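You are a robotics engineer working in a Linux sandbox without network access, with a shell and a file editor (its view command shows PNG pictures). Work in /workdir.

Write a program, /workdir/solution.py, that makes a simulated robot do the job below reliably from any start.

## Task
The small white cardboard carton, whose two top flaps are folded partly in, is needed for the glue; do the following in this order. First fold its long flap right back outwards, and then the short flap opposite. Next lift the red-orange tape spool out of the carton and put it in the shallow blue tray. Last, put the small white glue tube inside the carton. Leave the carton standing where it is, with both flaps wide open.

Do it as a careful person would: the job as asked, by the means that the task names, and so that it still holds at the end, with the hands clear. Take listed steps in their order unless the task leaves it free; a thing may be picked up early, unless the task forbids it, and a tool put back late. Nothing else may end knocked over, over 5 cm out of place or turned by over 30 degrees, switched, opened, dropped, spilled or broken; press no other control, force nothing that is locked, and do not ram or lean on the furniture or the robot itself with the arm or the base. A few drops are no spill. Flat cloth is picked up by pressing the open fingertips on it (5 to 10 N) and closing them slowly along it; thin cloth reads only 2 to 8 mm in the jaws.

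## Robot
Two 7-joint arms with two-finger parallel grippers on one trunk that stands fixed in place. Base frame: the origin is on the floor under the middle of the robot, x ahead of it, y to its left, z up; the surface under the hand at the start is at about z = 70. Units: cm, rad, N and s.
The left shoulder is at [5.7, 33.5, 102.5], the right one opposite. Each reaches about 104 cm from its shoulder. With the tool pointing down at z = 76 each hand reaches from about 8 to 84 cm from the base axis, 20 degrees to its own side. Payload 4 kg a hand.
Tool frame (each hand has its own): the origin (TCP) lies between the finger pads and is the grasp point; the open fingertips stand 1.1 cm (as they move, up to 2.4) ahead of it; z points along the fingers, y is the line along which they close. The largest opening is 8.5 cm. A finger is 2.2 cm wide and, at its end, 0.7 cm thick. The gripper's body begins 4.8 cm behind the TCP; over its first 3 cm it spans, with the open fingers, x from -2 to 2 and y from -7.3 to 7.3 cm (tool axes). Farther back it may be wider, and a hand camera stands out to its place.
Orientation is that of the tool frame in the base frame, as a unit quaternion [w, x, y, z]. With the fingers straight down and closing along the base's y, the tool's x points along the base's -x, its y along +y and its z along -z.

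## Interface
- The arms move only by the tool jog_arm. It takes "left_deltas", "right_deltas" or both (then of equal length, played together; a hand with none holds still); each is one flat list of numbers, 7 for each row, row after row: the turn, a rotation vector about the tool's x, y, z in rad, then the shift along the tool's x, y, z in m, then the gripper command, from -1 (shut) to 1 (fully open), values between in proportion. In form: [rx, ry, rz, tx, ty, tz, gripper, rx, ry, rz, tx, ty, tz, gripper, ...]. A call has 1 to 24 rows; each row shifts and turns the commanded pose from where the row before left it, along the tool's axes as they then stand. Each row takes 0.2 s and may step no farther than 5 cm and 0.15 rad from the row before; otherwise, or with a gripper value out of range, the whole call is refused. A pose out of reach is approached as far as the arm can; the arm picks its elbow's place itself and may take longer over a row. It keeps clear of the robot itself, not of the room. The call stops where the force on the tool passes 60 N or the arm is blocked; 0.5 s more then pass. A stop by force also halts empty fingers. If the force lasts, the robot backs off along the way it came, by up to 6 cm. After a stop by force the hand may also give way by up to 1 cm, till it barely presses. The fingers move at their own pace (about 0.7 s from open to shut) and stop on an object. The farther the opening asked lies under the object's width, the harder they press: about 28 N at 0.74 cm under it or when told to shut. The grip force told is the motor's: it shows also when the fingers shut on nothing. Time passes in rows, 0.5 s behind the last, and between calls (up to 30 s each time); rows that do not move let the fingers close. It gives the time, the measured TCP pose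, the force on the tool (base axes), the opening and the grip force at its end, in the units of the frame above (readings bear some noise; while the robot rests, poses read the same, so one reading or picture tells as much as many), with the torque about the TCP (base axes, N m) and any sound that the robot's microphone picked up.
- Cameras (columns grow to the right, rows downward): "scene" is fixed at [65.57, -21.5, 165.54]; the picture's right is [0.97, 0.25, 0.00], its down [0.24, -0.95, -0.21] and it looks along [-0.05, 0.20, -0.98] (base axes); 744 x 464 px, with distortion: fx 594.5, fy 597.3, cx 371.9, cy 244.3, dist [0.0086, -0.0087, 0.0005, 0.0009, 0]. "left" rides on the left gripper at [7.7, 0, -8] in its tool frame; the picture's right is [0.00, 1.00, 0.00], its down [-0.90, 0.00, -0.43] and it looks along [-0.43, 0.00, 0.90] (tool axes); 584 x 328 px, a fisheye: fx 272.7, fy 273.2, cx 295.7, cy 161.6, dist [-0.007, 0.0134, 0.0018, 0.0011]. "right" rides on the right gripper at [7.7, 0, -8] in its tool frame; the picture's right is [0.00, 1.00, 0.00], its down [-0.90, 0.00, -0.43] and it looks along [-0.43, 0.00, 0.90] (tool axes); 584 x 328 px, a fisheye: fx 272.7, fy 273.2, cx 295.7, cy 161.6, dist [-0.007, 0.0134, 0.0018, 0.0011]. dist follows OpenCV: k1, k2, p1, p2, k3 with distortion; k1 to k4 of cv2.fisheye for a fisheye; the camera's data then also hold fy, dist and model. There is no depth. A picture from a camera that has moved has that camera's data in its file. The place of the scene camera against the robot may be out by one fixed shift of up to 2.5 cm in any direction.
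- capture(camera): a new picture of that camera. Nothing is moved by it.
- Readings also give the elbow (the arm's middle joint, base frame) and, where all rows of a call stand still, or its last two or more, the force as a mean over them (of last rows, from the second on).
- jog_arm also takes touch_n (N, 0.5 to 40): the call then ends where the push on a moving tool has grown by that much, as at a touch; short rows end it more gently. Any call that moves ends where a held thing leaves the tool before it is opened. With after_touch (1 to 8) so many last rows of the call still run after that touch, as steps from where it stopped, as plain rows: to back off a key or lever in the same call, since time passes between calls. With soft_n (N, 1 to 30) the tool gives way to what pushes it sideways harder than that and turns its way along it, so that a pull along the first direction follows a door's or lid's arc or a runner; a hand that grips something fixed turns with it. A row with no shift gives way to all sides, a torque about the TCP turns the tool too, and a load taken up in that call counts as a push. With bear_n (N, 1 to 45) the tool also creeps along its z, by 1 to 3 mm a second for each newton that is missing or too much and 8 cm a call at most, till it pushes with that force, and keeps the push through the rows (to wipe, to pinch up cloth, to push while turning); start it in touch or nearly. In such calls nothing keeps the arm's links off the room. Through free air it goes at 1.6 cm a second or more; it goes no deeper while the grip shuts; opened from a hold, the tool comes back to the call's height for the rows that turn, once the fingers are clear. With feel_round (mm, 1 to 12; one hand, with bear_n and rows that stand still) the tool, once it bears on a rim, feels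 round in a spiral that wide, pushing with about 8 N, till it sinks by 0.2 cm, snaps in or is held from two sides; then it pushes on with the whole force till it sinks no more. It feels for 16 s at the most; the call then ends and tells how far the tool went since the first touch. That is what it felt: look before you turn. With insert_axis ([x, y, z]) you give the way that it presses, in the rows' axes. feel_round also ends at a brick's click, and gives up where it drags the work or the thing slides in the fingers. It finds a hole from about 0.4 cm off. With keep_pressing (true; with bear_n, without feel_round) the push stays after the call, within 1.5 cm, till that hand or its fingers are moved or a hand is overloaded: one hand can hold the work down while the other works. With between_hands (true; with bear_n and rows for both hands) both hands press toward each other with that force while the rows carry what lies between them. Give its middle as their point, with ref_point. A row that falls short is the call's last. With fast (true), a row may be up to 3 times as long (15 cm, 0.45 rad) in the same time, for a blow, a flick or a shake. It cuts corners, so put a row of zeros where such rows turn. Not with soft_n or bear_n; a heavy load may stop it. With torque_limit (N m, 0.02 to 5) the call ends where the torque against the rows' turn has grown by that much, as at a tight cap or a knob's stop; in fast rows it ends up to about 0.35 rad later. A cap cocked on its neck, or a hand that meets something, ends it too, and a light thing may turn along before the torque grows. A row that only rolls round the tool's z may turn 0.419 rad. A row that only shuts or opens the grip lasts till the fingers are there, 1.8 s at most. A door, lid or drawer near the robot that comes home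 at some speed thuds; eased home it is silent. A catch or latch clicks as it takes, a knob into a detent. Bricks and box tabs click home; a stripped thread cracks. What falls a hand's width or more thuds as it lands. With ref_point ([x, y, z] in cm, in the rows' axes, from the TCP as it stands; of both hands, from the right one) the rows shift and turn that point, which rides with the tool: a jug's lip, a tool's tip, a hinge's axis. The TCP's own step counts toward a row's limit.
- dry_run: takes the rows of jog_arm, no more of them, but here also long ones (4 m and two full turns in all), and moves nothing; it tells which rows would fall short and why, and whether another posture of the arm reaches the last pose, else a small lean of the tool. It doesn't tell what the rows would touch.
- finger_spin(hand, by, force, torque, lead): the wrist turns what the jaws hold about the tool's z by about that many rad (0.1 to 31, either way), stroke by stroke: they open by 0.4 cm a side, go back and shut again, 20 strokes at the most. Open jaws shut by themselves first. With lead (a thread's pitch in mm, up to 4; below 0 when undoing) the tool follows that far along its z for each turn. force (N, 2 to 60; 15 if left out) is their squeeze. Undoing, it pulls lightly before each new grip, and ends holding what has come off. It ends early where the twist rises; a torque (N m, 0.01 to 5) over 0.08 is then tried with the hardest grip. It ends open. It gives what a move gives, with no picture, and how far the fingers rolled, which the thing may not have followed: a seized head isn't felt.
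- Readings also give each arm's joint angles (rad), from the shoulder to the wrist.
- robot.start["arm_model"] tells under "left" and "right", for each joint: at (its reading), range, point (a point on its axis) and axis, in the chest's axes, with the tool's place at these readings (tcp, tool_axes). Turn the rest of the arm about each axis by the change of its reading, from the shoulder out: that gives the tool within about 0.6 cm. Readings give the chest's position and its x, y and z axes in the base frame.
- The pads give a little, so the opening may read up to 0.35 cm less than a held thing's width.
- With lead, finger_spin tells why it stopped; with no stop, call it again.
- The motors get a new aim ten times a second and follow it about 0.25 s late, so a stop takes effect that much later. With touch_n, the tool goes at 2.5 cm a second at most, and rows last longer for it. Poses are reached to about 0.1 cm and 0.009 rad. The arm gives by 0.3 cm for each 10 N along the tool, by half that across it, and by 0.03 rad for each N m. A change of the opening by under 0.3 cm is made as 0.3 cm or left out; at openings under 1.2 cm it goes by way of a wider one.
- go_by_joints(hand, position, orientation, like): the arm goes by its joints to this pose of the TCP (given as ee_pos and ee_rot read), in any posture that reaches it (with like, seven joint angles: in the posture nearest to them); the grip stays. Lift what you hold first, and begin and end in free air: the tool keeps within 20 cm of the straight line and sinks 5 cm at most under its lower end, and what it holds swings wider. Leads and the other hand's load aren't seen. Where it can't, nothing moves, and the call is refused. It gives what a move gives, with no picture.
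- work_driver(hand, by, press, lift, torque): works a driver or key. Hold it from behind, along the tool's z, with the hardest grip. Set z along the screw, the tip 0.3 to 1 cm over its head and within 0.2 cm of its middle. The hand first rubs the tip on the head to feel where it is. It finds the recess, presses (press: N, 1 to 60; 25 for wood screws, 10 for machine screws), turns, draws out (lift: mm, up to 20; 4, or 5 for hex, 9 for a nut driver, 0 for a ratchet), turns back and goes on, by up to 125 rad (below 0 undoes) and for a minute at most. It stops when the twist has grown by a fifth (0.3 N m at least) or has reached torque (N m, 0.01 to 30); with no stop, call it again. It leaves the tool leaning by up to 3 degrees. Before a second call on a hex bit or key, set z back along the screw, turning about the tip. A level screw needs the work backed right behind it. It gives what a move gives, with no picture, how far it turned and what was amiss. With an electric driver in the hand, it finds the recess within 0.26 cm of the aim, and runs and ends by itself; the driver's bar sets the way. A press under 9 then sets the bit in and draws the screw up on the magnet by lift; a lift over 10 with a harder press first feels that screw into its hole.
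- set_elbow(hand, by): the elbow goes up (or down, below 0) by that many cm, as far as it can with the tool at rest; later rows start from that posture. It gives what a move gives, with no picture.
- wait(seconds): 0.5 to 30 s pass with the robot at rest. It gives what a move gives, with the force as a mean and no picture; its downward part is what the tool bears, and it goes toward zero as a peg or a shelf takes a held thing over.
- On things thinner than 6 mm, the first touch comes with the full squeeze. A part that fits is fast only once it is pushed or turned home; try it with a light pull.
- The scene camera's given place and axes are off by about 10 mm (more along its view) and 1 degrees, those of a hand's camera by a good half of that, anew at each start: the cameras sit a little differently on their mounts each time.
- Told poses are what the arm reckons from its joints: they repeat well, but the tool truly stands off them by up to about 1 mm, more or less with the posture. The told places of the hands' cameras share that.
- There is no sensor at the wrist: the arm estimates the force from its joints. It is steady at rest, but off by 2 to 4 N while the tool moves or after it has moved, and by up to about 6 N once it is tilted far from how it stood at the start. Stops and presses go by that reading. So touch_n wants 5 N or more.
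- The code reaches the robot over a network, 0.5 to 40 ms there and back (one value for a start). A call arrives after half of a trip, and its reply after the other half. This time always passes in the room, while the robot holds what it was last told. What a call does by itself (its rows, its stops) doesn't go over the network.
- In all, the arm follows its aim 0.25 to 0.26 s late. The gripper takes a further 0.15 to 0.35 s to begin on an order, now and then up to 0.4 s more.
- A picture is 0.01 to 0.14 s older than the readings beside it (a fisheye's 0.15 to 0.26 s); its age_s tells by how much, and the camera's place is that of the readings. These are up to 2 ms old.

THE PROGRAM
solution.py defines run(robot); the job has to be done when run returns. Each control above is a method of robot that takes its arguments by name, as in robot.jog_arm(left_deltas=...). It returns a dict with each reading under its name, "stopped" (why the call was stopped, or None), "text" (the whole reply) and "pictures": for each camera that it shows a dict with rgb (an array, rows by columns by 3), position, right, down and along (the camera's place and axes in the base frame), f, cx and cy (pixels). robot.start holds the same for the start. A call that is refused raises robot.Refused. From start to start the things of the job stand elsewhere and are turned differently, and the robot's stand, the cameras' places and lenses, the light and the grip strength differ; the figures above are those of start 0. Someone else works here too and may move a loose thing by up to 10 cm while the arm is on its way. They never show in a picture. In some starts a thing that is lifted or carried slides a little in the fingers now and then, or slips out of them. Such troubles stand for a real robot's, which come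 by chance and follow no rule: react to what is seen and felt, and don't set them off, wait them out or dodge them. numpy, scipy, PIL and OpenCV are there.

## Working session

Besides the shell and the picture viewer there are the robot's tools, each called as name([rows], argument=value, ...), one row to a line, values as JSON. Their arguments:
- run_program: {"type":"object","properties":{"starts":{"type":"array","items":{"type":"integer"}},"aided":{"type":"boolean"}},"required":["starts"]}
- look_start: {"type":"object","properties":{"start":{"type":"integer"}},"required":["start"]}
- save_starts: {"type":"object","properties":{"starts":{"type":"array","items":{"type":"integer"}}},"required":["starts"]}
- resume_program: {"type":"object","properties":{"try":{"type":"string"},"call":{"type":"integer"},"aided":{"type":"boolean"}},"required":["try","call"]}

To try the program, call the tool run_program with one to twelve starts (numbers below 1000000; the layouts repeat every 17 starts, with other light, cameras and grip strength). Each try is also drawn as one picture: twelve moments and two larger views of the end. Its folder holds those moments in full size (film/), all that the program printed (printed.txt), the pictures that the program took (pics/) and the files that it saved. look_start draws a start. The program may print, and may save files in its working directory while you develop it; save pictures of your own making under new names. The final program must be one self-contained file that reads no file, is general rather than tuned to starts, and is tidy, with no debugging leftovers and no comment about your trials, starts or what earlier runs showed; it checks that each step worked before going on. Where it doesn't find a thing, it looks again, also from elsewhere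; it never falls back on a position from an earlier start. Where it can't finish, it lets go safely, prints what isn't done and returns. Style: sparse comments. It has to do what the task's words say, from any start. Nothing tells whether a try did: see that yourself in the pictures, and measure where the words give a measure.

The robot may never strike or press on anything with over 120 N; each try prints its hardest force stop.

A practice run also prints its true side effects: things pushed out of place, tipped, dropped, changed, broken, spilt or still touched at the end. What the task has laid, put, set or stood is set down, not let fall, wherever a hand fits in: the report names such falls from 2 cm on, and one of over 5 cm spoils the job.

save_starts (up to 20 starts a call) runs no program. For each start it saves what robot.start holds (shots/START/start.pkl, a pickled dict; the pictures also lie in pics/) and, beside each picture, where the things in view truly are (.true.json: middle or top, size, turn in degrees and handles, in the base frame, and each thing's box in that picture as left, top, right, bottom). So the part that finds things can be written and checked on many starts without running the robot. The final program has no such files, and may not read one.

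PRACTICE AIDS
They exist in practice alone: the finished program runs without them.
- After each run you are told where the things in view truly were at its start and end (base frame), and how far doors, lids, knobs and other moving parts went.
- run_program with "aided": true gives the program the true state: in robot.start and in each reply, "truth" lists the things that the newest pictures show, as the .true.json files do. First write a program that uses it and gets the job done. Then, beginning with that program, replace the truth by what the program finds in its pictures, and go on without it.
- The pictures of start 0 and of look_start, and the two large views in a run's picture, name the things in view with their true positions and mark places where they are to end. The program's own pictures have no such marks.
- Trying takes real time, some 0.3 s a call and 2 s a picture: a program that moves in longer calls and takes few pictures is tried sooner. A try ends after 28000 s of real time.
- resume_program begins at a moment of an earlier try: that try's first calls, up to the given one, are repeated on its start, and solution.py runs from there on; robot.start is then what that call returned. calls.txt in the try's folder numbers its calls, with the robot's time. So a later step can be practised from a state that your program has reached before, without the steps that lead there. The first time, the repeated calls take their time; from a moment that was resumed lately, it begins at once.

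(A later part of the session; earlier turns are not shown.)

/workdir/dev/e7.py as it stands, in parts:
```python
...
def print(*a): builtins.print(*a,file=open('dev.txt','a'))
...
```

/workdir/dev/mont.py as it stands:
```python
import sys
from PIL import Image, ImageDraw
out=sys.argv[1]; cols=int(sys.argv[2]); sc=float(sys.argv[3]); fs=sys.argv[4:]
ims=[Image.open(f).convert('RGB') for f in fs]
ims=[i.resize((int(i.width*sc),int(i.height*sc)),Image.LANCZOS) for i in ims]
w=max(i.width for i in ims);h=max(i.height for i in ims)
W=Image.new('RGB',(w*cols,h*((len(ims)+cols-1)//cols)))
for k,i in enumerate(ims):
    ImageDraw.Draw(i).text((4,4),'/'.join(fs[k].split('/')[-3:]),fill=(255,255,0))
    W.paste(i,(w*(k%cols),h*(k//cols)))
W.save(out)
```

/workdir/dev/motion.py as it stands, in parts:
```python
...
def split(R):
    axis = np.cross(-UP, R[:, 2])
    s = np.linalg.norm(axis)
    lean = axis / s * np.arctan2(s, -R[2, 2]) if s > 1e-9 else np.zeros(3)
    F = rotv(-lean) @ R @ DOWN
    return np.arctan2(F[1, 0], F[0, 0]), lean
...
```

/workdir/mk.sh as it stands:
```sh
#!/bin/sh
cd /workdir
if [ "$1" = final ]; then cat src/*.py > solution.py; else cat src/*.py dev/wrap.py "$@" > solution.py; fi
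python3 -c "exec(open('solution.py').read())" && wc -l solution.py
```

run_program(starts=[420013,420014,420015,420016,420017])

```text
start 420013: the program ran to its end; ended at 132 s after 87 calls; force stops 0; side effects: none; picture: runs/063_start420013/film.png
truly, at the start (base frame, cm): white box lid middle [68.0, 0.7, 76.8], turned to 125.0 degrees (shut 175.0, open 0.0); white box flap middle [68.0, -1.4, 75.9], turned to -125.0 degrees (shut -170.0, open 0.0); orange tape spool middle [68.0, 0.0, 71.4], turned -90.0 degrees; board tray top [61.9, -19.1, 70.2], turned -63.0 degrees; white glue tube middle [67.2, 23.7, 70.5], turned -59.0 degrees; white card box middle [68.0, 0.0, 72.1], turned 0.0 degrees; blue board tray middle [61.9, -19.1, 71.2], turned -63.0 degrees; empty red can middle [76.6, 45.4, 76.8], turned -132.0 degrees
truly, at the end (base frame, cm): white box lid middle [68.1, 5.6, 74.2], turned to 1.8 degrees (shut 175.0, open 0.0); white box flap middle [68.1, -4.5, 74.2], turned to -2.9 degrees (shut -170.0, open 0.0); orange tape spool middle [62.2, -19.0, 71.5], turned -90.0 degrees; board tray top [61.9, -19.1, 70.2], turned -63.0 degrees; white glue tube middle [68.0, 0.0, 70.6], turned -2.0 degrees; white card box middle [68.1, 0.0, 72.1], turned 0.0 degrees; grey scrap tray middle [51.3, -65.2, 71.2], turned -90.0 degrees; steel alcohol dish middle [63.2, -60.2, 71.6], turned -90.0 degrees; blue board tray middle [61.9, -19.1, 71.2], turned -63.0 degrees; empty red can middle [76.6, 45.4, 76.8], turned -132.0 degrees; sponge middle [63.0, -70.8, 71.6]
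truly, parts that move: white box lid turns from 175 (shut) to 0 (open) degrees: 125 at the start, 1.8 to 125 on the way, 1.8 at the end; white box flap turns from -170 (shut) to 0 (open) degrees: -125 at the start, -125 to -2.9 on the way, -2.9 at the end; pliers handle turns from 0 (shut) to 38 (open) degrees: 0 at the start, 0 to 0 on the way, 0 at the end; near board catch slides from 0 (shut) to 1 (open) mm: -0 at the start, -0 to -0 on the way, -0 at the end; foil tape tail turns from 0 (shut) to 100 (open) degrees: -0.2 at the start, -0.2 to -0.2 on the way, -0.2 at the end
The job is done.

start 420014: the program ran to its end; ended at 154 s after 99 calls; force stops 0; side effects: none; picture: runs/063_start420014/film.png
truly, at the start (base frame, cm): white box lid middle [73.0, -4.3, 76.8], turned to 125.0 degrees (shut 175.0, open 0.0); white box flap middle [73.0, -6.4, 75.9], turned to -125.0 degrees (shut -170.0, open 0.0); orange tape spool middle [73.0, -5.0, 71.4], turned -90.0 degrees; board tray top [61.7, -48.3, 70.2], turned -71.0 degrees; white glue tube middle [67.4, 7.0, 70.5], turned 15.0 degrees; white card box middle [73.0, -5.0, 72.1], turned 0.0 degrees; blue board tray middle [61.7, -48.3, 71.2], turned -71.0 degrees
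truly, at the end (base frame, cm): white box lid middle [73.0, 0.6, 74.2], turned to 1.4 degrees (shut 175.0, open 0.0); white box flap middle [73.1, -9.6, 74.2], turned to -1.2 degrees (shut -170.0, open 0.0); orange tape spool middle [62.2, -48.6, 71.5], turned -90.0 degrees; board tray top [61.7, -48.3, 70.2], turned -71.0 degrees; white glue tube middle [72.9, -5.1, 70.6], turned 0.0 degrees; white card box middle [73.0, -5.1, 72.1], turned 0.0 degrees; blue board tray middle [61.7, -48.3, 71.2], turned -71.0 degrees; grey scrap tray middle [56.3, -70.2, 71.2], turned -90.0 degrees; steel alcohol dish middle [68.2, -65.2, 71.6], turned -90.0 degrees
truly, parts that move: white box lid turns from 175 (shut) to 0 (open) degrees: 125 at the start, 1.4 to 125 on the way, 1.4 at the end; white box flap turns from -170 (shut) to 0 (open) degrees: -125 at the start, -125 to -1.2 on the way, -1.2 at the end; pliers handle turns from 0 (shut) to 38 (open) degrees: 0 at the start, 0 to 0 on the way, 0 at the end; curved tweezers arm turns from 0 (shut) to 4 (open) degrees: -0 at the start, -0 to -0 on the way, -0 at the end
The job is done.

start 420015: the program ran to its end; ended at 137 s after 84 calls; force stops 0; side effects: none; picture: runs/063_start420015/film.png
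truly, at the start (base frame, cm): white box lid middle [78.0, 5.7, 76.8], turned to 125.0 degrees (shut 175.0, open 0.0); white box flap middle [78.0, 3.6, 75.9], turned to -125.0 degrees (shut -170.0, open 0.0); orange tape spool middle [78.0, 5.0, 71.4], turned -90.0 degrees; board tray top [77.5, -15.7, 70.2], turned 97.0 degrees; white glue tube middle [69.5, 22.2, 70.5], turned -62.0 degrees; white card box middle [78.0, 5.0, 72.1], turned 0.0 degrees; blue board tray middle [77.5, -15.7, 71.2], turned 97.0 degrees
truly, at the end (base frame, cm): white box lid middle [78.1, 10.7, 74.3], turned to 2.9 degrees (shut 175.0, open 0.0); white box flap middle [78.1, 0.5, 74.3], turned to -3.9 degrees (shut -170.0, open 0.0); orange tape spool middle [76.9, -15.6, 71.5], turned -34.0 degrees; board tray top [77.5, -15.7, 70.2], turned 97.0 degrees; white glue tube middle [78.0, 5.0, 70.6], turned -1.0 degrees; white card box middle [78.1, 5.0, 72.1], turned 0.0 degrees; grey scrap tray middle [61.3, -60.2, 71.2], turned -90.0 degrees; steel alcohol dish middle [73.2, -55.2, 71.6], turned -90.0 degrees
truly, parts that move: white box lid turns from 175 (shut) to 0 (open) degrees: 125 at the start, 2.9 to 125 on the way, 2.9 at the end; white box flap turns from -170 (shut) to 0 (open) degrees: -125 at the start, -125 to -3.9 on the way, -3.9 at the end; near board catch slides from 0 (shut) to 1 (open) mm: -0 at the start, -0 to -0 on the way, -0 at the end; pliers handle turns from 0 (shut) to 38 (open) degrees: 0 at the start, 0 to 0 on the way, 0 at the end; foil tape tail turns from 0 (shut) to 100 (open) degrees: -0.2 at the start, -0.2 to -0.2 on the way, -0.2 at the end; foil tape tail turns from 0 (shut) to 100 (open) degrees: 0.2 at the start, 0.2 to 0.2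 on the way, 0.2 at the end; curved tweezers arm turns from 0 (shut) to 4 (open) degrees: -0 at the start, -0 to -0 on the way, -0 at the end; foil tape tail turns from 0 (shut) to 100 (open) degrees: -0.2 at the start, -0.2 to -0.2 on the way, -0.2 at the end
The job is done.

start 420016: the program ran to its end; ended at 166 s after 110 calls; force stops 0; side effects: none; picture: runs/063_start420016/film.png
truly, at the start (base frame, cm): white box lid middle [73.0, -4.3, 76.8], turned to 125.0 degrees (shut 175.0, open 0.0); white box flap middle [73.0, -6.4, 75.9], turned to -125.0 degrees (shut -170.0, open 0.0); orange tape spool middle [73.0, -5.0, 71.4], turned -90.0 degrees; board tray top [59.9, -42.7, 70.2], turned -48.0 degrees; white glue tube middle [57.9, 20.5, 70.5], turned -38.0 degrees; white card box middle [73.0, -5.0, 72.1], turned 0.0 degrees; blue board tray middle [59.9, -42.7, 71.2], turned -48.0 degrees
truly, at the end (base frame, cm): white box lid middle [72.9, 0.6, 74.2], turned to 1.6 degrees (shut 175.0, open 0.0); white box flap middle [73.0, -9.6, 74.2], turned to -0.4 degrees (shut -170.0, open 0.0); orange tape spool middle [60.0, -42.5, 71.5], turned -90.0 degrees; board tray top [59.9, -42.7, 70.2], turned -48.0 degrees; white glue tube middle [72.8, -4.9, 70.6], turned 1.0 degrees; white card box middle [73.0, -5.1, 72.1], turned 0.0 degrees; blue board tray middle [59.9, -42.7, 71.2], turned -48.0 degrees; grey scrap tray middle [56.3, -70.2, 71.2], turned -90.0 degrees; steel alcohol dish middle [68.2, -65.2, 71.6], turned -90.0 degrees
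truly, parts that move: white box lid turns from 175 (shut) to 0 (open) degrees: 125 at the start, 1.6 to 125 on the way, 1.6 at the end; white box flap turns from -170 (shut) to 0 (open) degrees: -125 at the start, -125 to -0.4 on the way, -0.4 at the end
The job is done.

start 420017: the program ran to its end; ended at 135 s after 88 calls; force stops 0; side effects: none; picture: runs/063_start420017/film.png
truly, at the start (base frame, cm): white box lid middle [73.0, -4.3, 76.8], turned to 125.0 degrees (shut 175.0, open 0.0); white box flap middle [73.0, -6.4, 75.9], turned to -125.0 degrees (shut -170.0, open 0.0); orange tape spool middle [73.0, -5.0, 71.4], turned -90.0 degrees; board tray top [59.7, -35.9, 70.2], turned -176.0 degrees; white glue tube middle [58.8, 15.5, 70.5], turned 176.0 degrees; white card box middle [73.0, -5.0, 72.1], turned 0.0 degrees; blue board tray middle [59.7, -35.9, 71.2], turned -176.0 degrees
truly, at the end (base frame, cm): white box lid middle [73.0, 0.6, 74.3], turned to 3.6 degrees (shut 175.0, open 0.0); white box flap middle [73.0, -9.5, 74.2], turned to -2.7 degrees (shut -170.0, open 0.0); orange tape spool middle [60.1, -36.0, 71.5], turned -90.0 degrees; board tray top [59.7, -35.9, 70.2], turned -176.0 degrees; white glue tube middle [72.9, -5.1, 70.6], turned 179.0 degrees; white card box middle [73.0, -5.0, 72.1], turned 0.0 degrees; blue board tray middle [59.7, -35.9, 71.2], turned -176.0 degrees; grey scrap tray middle [56.3, -70.2, 71.2], turned -90.0 degrees; steel alcohol dish middle [68.2, -65.2, 71.6], turned -90.0 degrees
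truly, parts that move: white box lid turns from 175 (shut) to 0 (open) degrees: 125 at the start, 3.6 to 125 on the way, 3.6 at the end; white box flap turns from -170 (shut) to 0 (open) degrees: -125 at the start, -125 to -2.7 on the way, -2.7 at the end; pliers handle turns from 0 (shut) to 38 (open) degrees: 0 at the start, 0 to 0 on the way, 0 at the end; foil tape tail turns from 0 (shut) to 100 (open) degrees: -0.2 at the start, -0.2 to -0.2 on the way, -0.2 at the end; foil tape tail turns from 0 (shut) to 100 (open) degrees: -0.2 at the start, -0.2 to -0.2 on the way, -0.2 at the end; foil tape tail turns from 0 (shut) to 100 (open) degrees: 0.2 at the start, 0.2 to 0.2 on the way, 0.2 at the end; curved tweezers arm turns from 0 (shut) to 4 (open) degrees: -0 at the start, -0 to -0 on the way, -0 at the end
The job is done.
```

```bash
cd /workdir && for d in runs/062_* runs/063_*; do echo $d $(ls $d/pics/*.png | grep -v 000_ | wc -l) $(wc -l < $d/calls.txt); done
```

```text
runs/062_start420001 15 94
runs/062_start420002 20 143
runs/062_start420003 14 83
runs/062_start420004 16 109
runs/062_start420005 14 90
runs/062_start420006 14 89
runs/062_start420007 16 101
runs/062_start420008 16 98
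runs/062_start420009 14 91
runs/062_start420010 14 85
runs/062_start420011 14 85
runs/062_start420012 14 89
runs/063_start420013 14 87
runs/063_start420014 16 99
runs/063_start420015 14 84
runs/063_start420016 17 110
runs/063_start420017 14 88
```

```bash
cd /workdir && for s in 062_start420001 062_start420002 062_start420004; do ls runs/$s/pics/*.png | grep -v 000_ | tail -n +8; done > /tmp/l1; python3 dev/mont.py /tmp/m1.png 6 0.45 $(cat /tmp/l1); for s in 062_start420007 062_start420008 063_start420014 063_start420016; do ls runs/$s/pics/*.png | grep -v 000_ | tail -n +8; done > /tmp/l2; python3 dev/mont.py /tmp/m2.png 6 0.45 $(cat /tmp/l2)
```

```text
(no output)
```

View /tmp/m1.png

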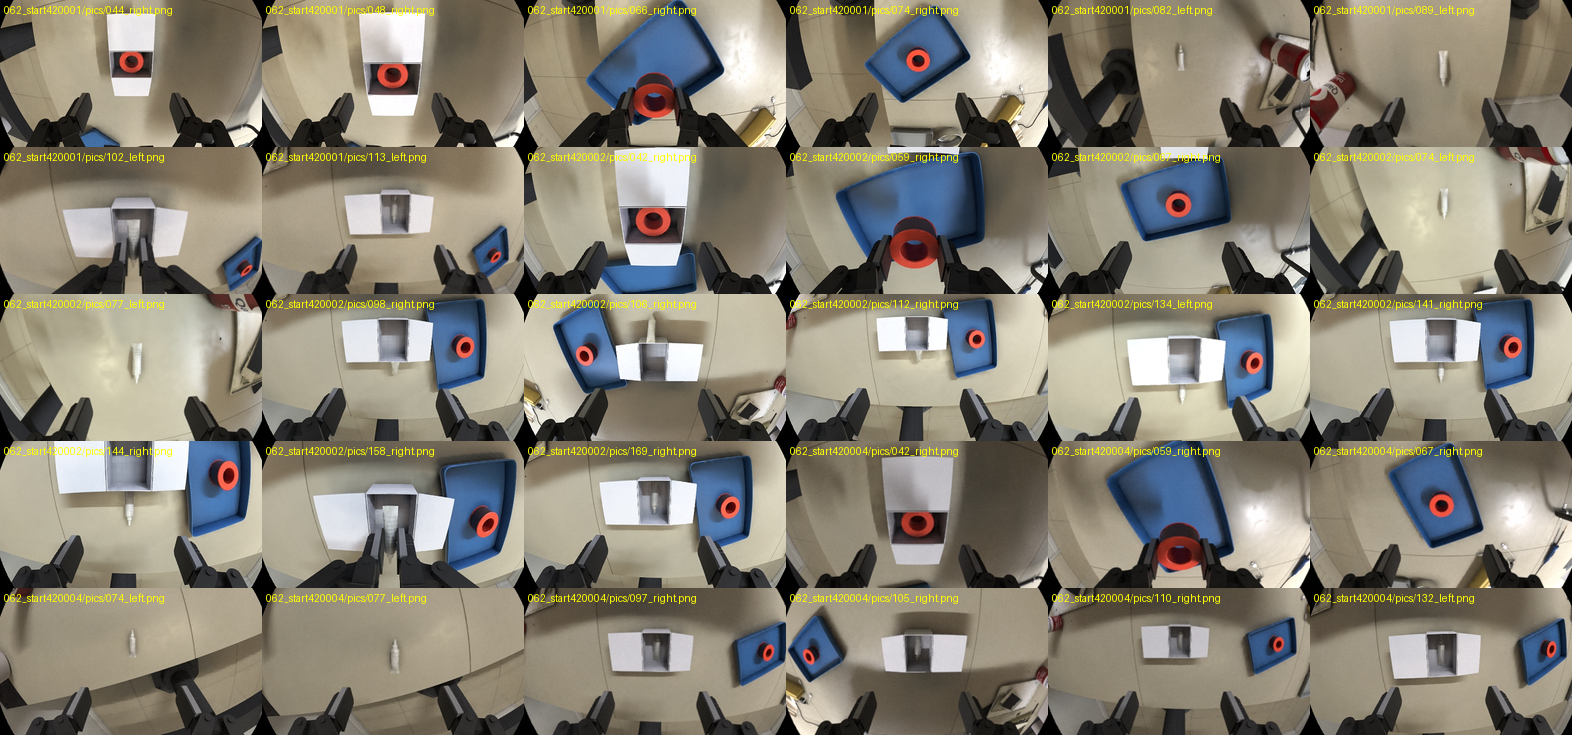

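View /tmp/m2.png

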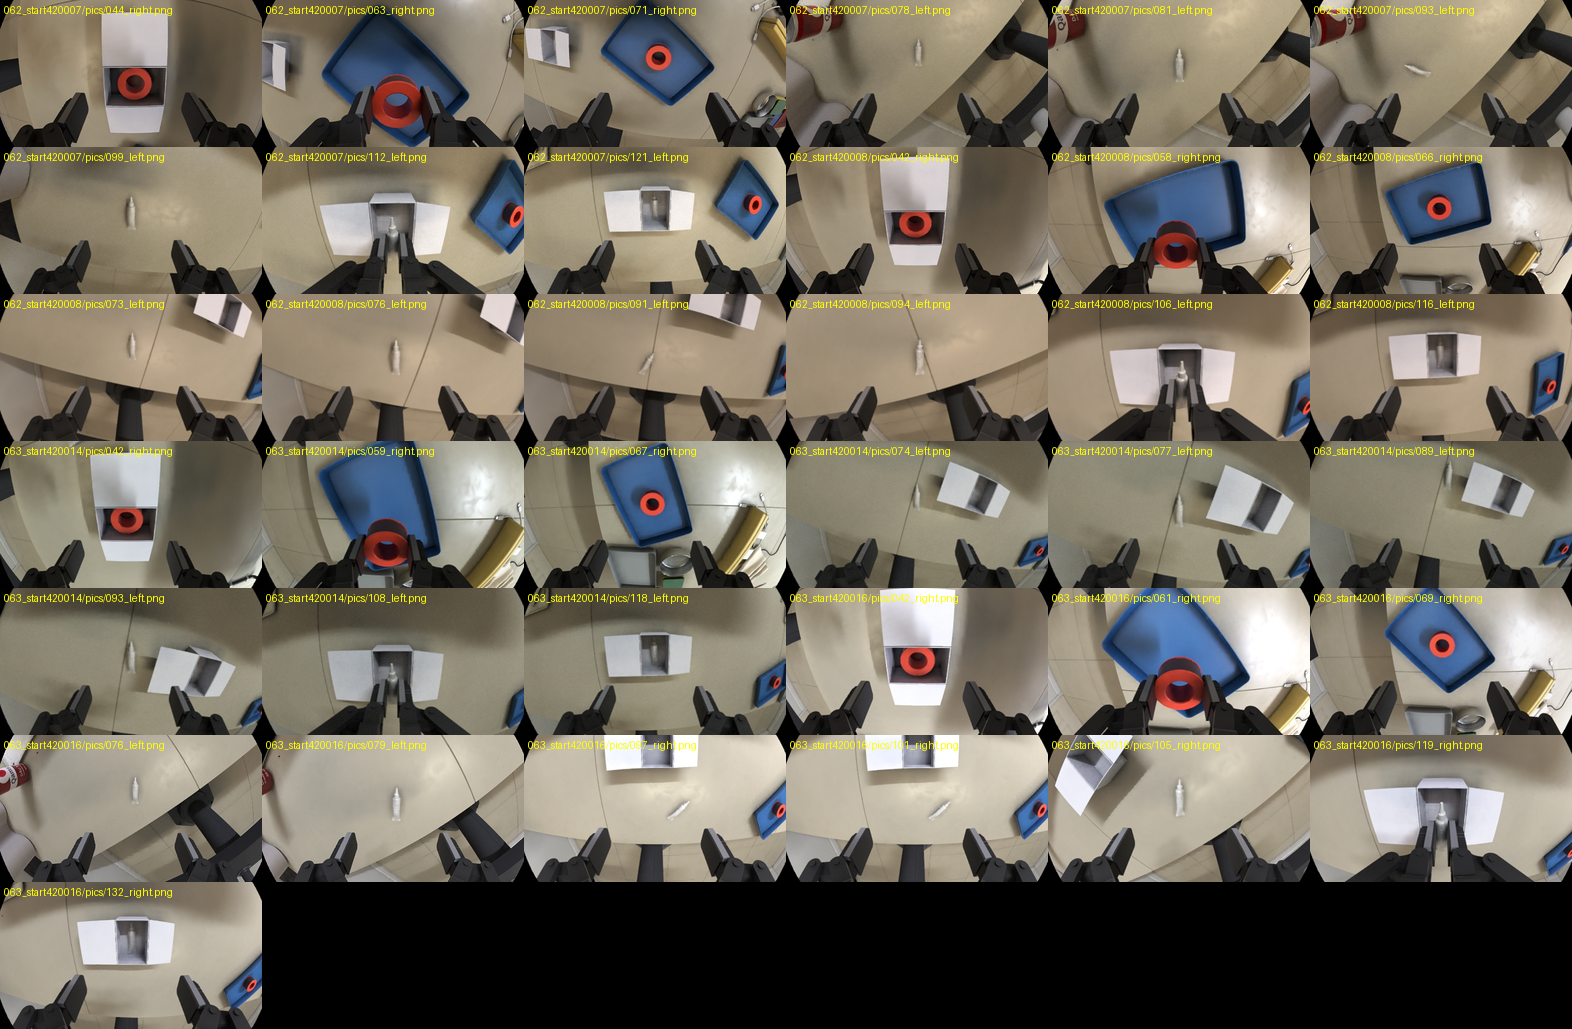

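```bash
cd /workdir && python3 - <<'E'
L=[l.split() for l in open('runs/063_start420014/calls.txt')]
caps=[i for i,l in enumerate(L) if l[3]=='capture']
k=caps[11]
print(' | '.join(f"{l[0]}:{float(l[1])-float(L[i-1][1]):.1f} {l[3][:4]}" for i,l in enumerate(L) if k<=i<k+13))
E
cat > solution.py <<'E'
def run(robot):
    s = robot.start
    print(s.get('stopped'), s['left_ee_pos'], s['left_grip_width'])
E
```

```text
62:0.0 capt | 63:3.2 jog_ | 64:1.4 jog_ | 65:2.9 jog_ | 66:0.7 jog_ | 67:1.2 jog_ | 68:1.1 jog_ | 69:1.5 jog_ | 70:1.5 jog_ | 71:1.0 wait | 72:0.1 capt | 73:2.9 jog_ | 74:1.1 wait
```

resume_program(try="063_start420014", call=67)

```text
start 420014: the program ran to its end; ended at 109 s after 0 calls; force stops 0; side effects: none; picture: runs/064_start420014/film.png
truly, at the start (base frame, cm): white box lid middle [73.0, -4.3, 76.8], turned to 125.0 degrees (shut 175.0, open 0.0); white box flap middle [73.0, -6.4, 75.9], turned to -125.0 degrees (shut -170.0, open 0.0); orange tape spool middle [73.0, -5.0, 71.4], turned -90.0 degrees; board tray top [61.7, -48.3, 70.2], turned -71.0 degrees; white glue tube middle [67.4, 7.0, 70.5], turned 15.0 degrees; white card box middle [73.0, -5.0, 72.1], turned 0.0 degrees; blue board tray middle [61.7, -48.3, 71.2], turned -71.0 degrees
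truly, at the end (base frame, cm): white box lid middle [73.0, 0.6, 74.2], turned to 1.4 degrees (shut 175.0, open 0.0); white box flap middle [73.1, -9.6, 74.2], turned to -1.2 degrees (shut -170.0, open 0.0); orange tape spool middle [62.2, -48.6, 71.5], turned -90.0 degrees; board tray top [61.7, -48.3, 70.2], turned -71.0 degrees; white glue tube middle [72.6, 6.8, 70.5], turned 11.0 degrees; white card box middle [73.0, -5.1, 72.1], turned 0.0 degrees; small ivory phone shell middle [92.9, 25.1, 70.9], turned -95.0 degrees; white backlight panel middle [91.7, 27.6, 71.3], turned -128.0 degrees; black phone back cover middle [95.9, 21.7, 70.2], turned -52.0 degrees; blue board tray middle [61.7, -48.3, 71.2], turned -71.0 degrees; half-peeled display middle [94.2, 30.4, 71.2], turned -122.0 degrees; white tablet back cover middle [93.1, 32.2, 70.7], turned -89.0 degrees; empty red can middle [81.6, 40.4, 76.8], turned -132.0 degrees; grey scrap tray middle [56.3, -70.2, 71.2], turned -90.0 degrees; steel alcohol dish middle [68.2, -65.2, 71.6], turned -90.0 degrees
truly, parts that move: white box lid turns from 175 (shut) to 0 (open) degrees: 125 at the start, 1.4 to 125 on the way, 1.4 at the end; white box flap turns from -170 (shut) to 0 (open) degrees: -125 at the start, -125 to -1.2 on the way, -1.2 at the end; pliers handle turns from 0 (shut) to 38 (open) degrees: 0 at the start, 0 to 0 on the way, 0 at the end; curved tweezers arm turns from 0 (shut) to 4 (open) degrees: -0 at the start, -0 to -0 on the way, -0 at the end
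None [67.4, 7.03, 72.52] 0.63
```

```bash
cd /workdir && ./mk.sh final && cmp solution.py dev/solution_062.py && cmp solution.py runs/063_start420017/solution.py && echo "final restored" && grep -n '#' solution.py | head
```

```text
1328 solution.py
final restored
```

View /workdir/runs/063_start420017/film.png

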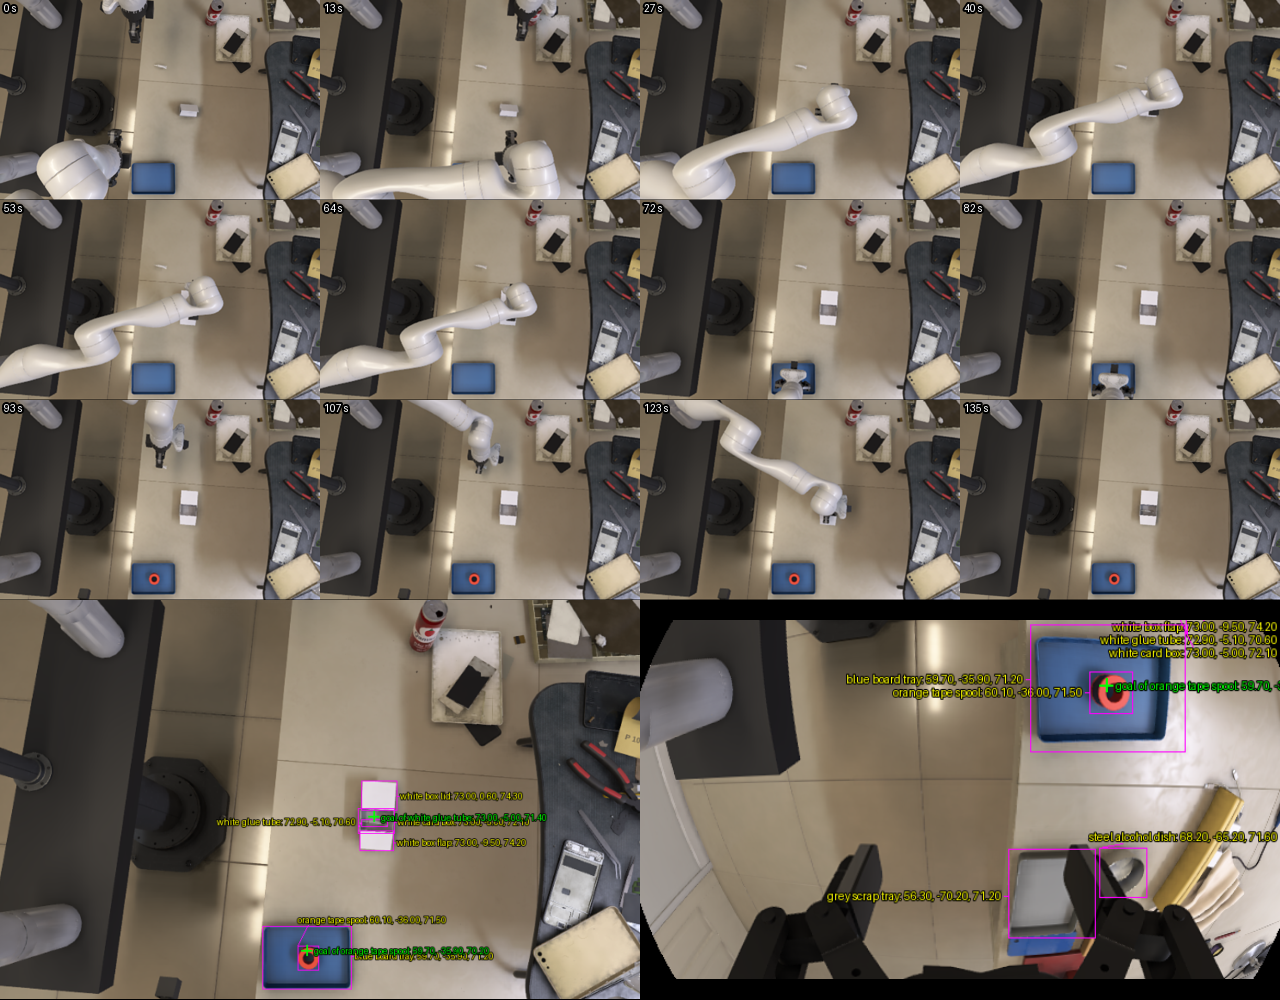

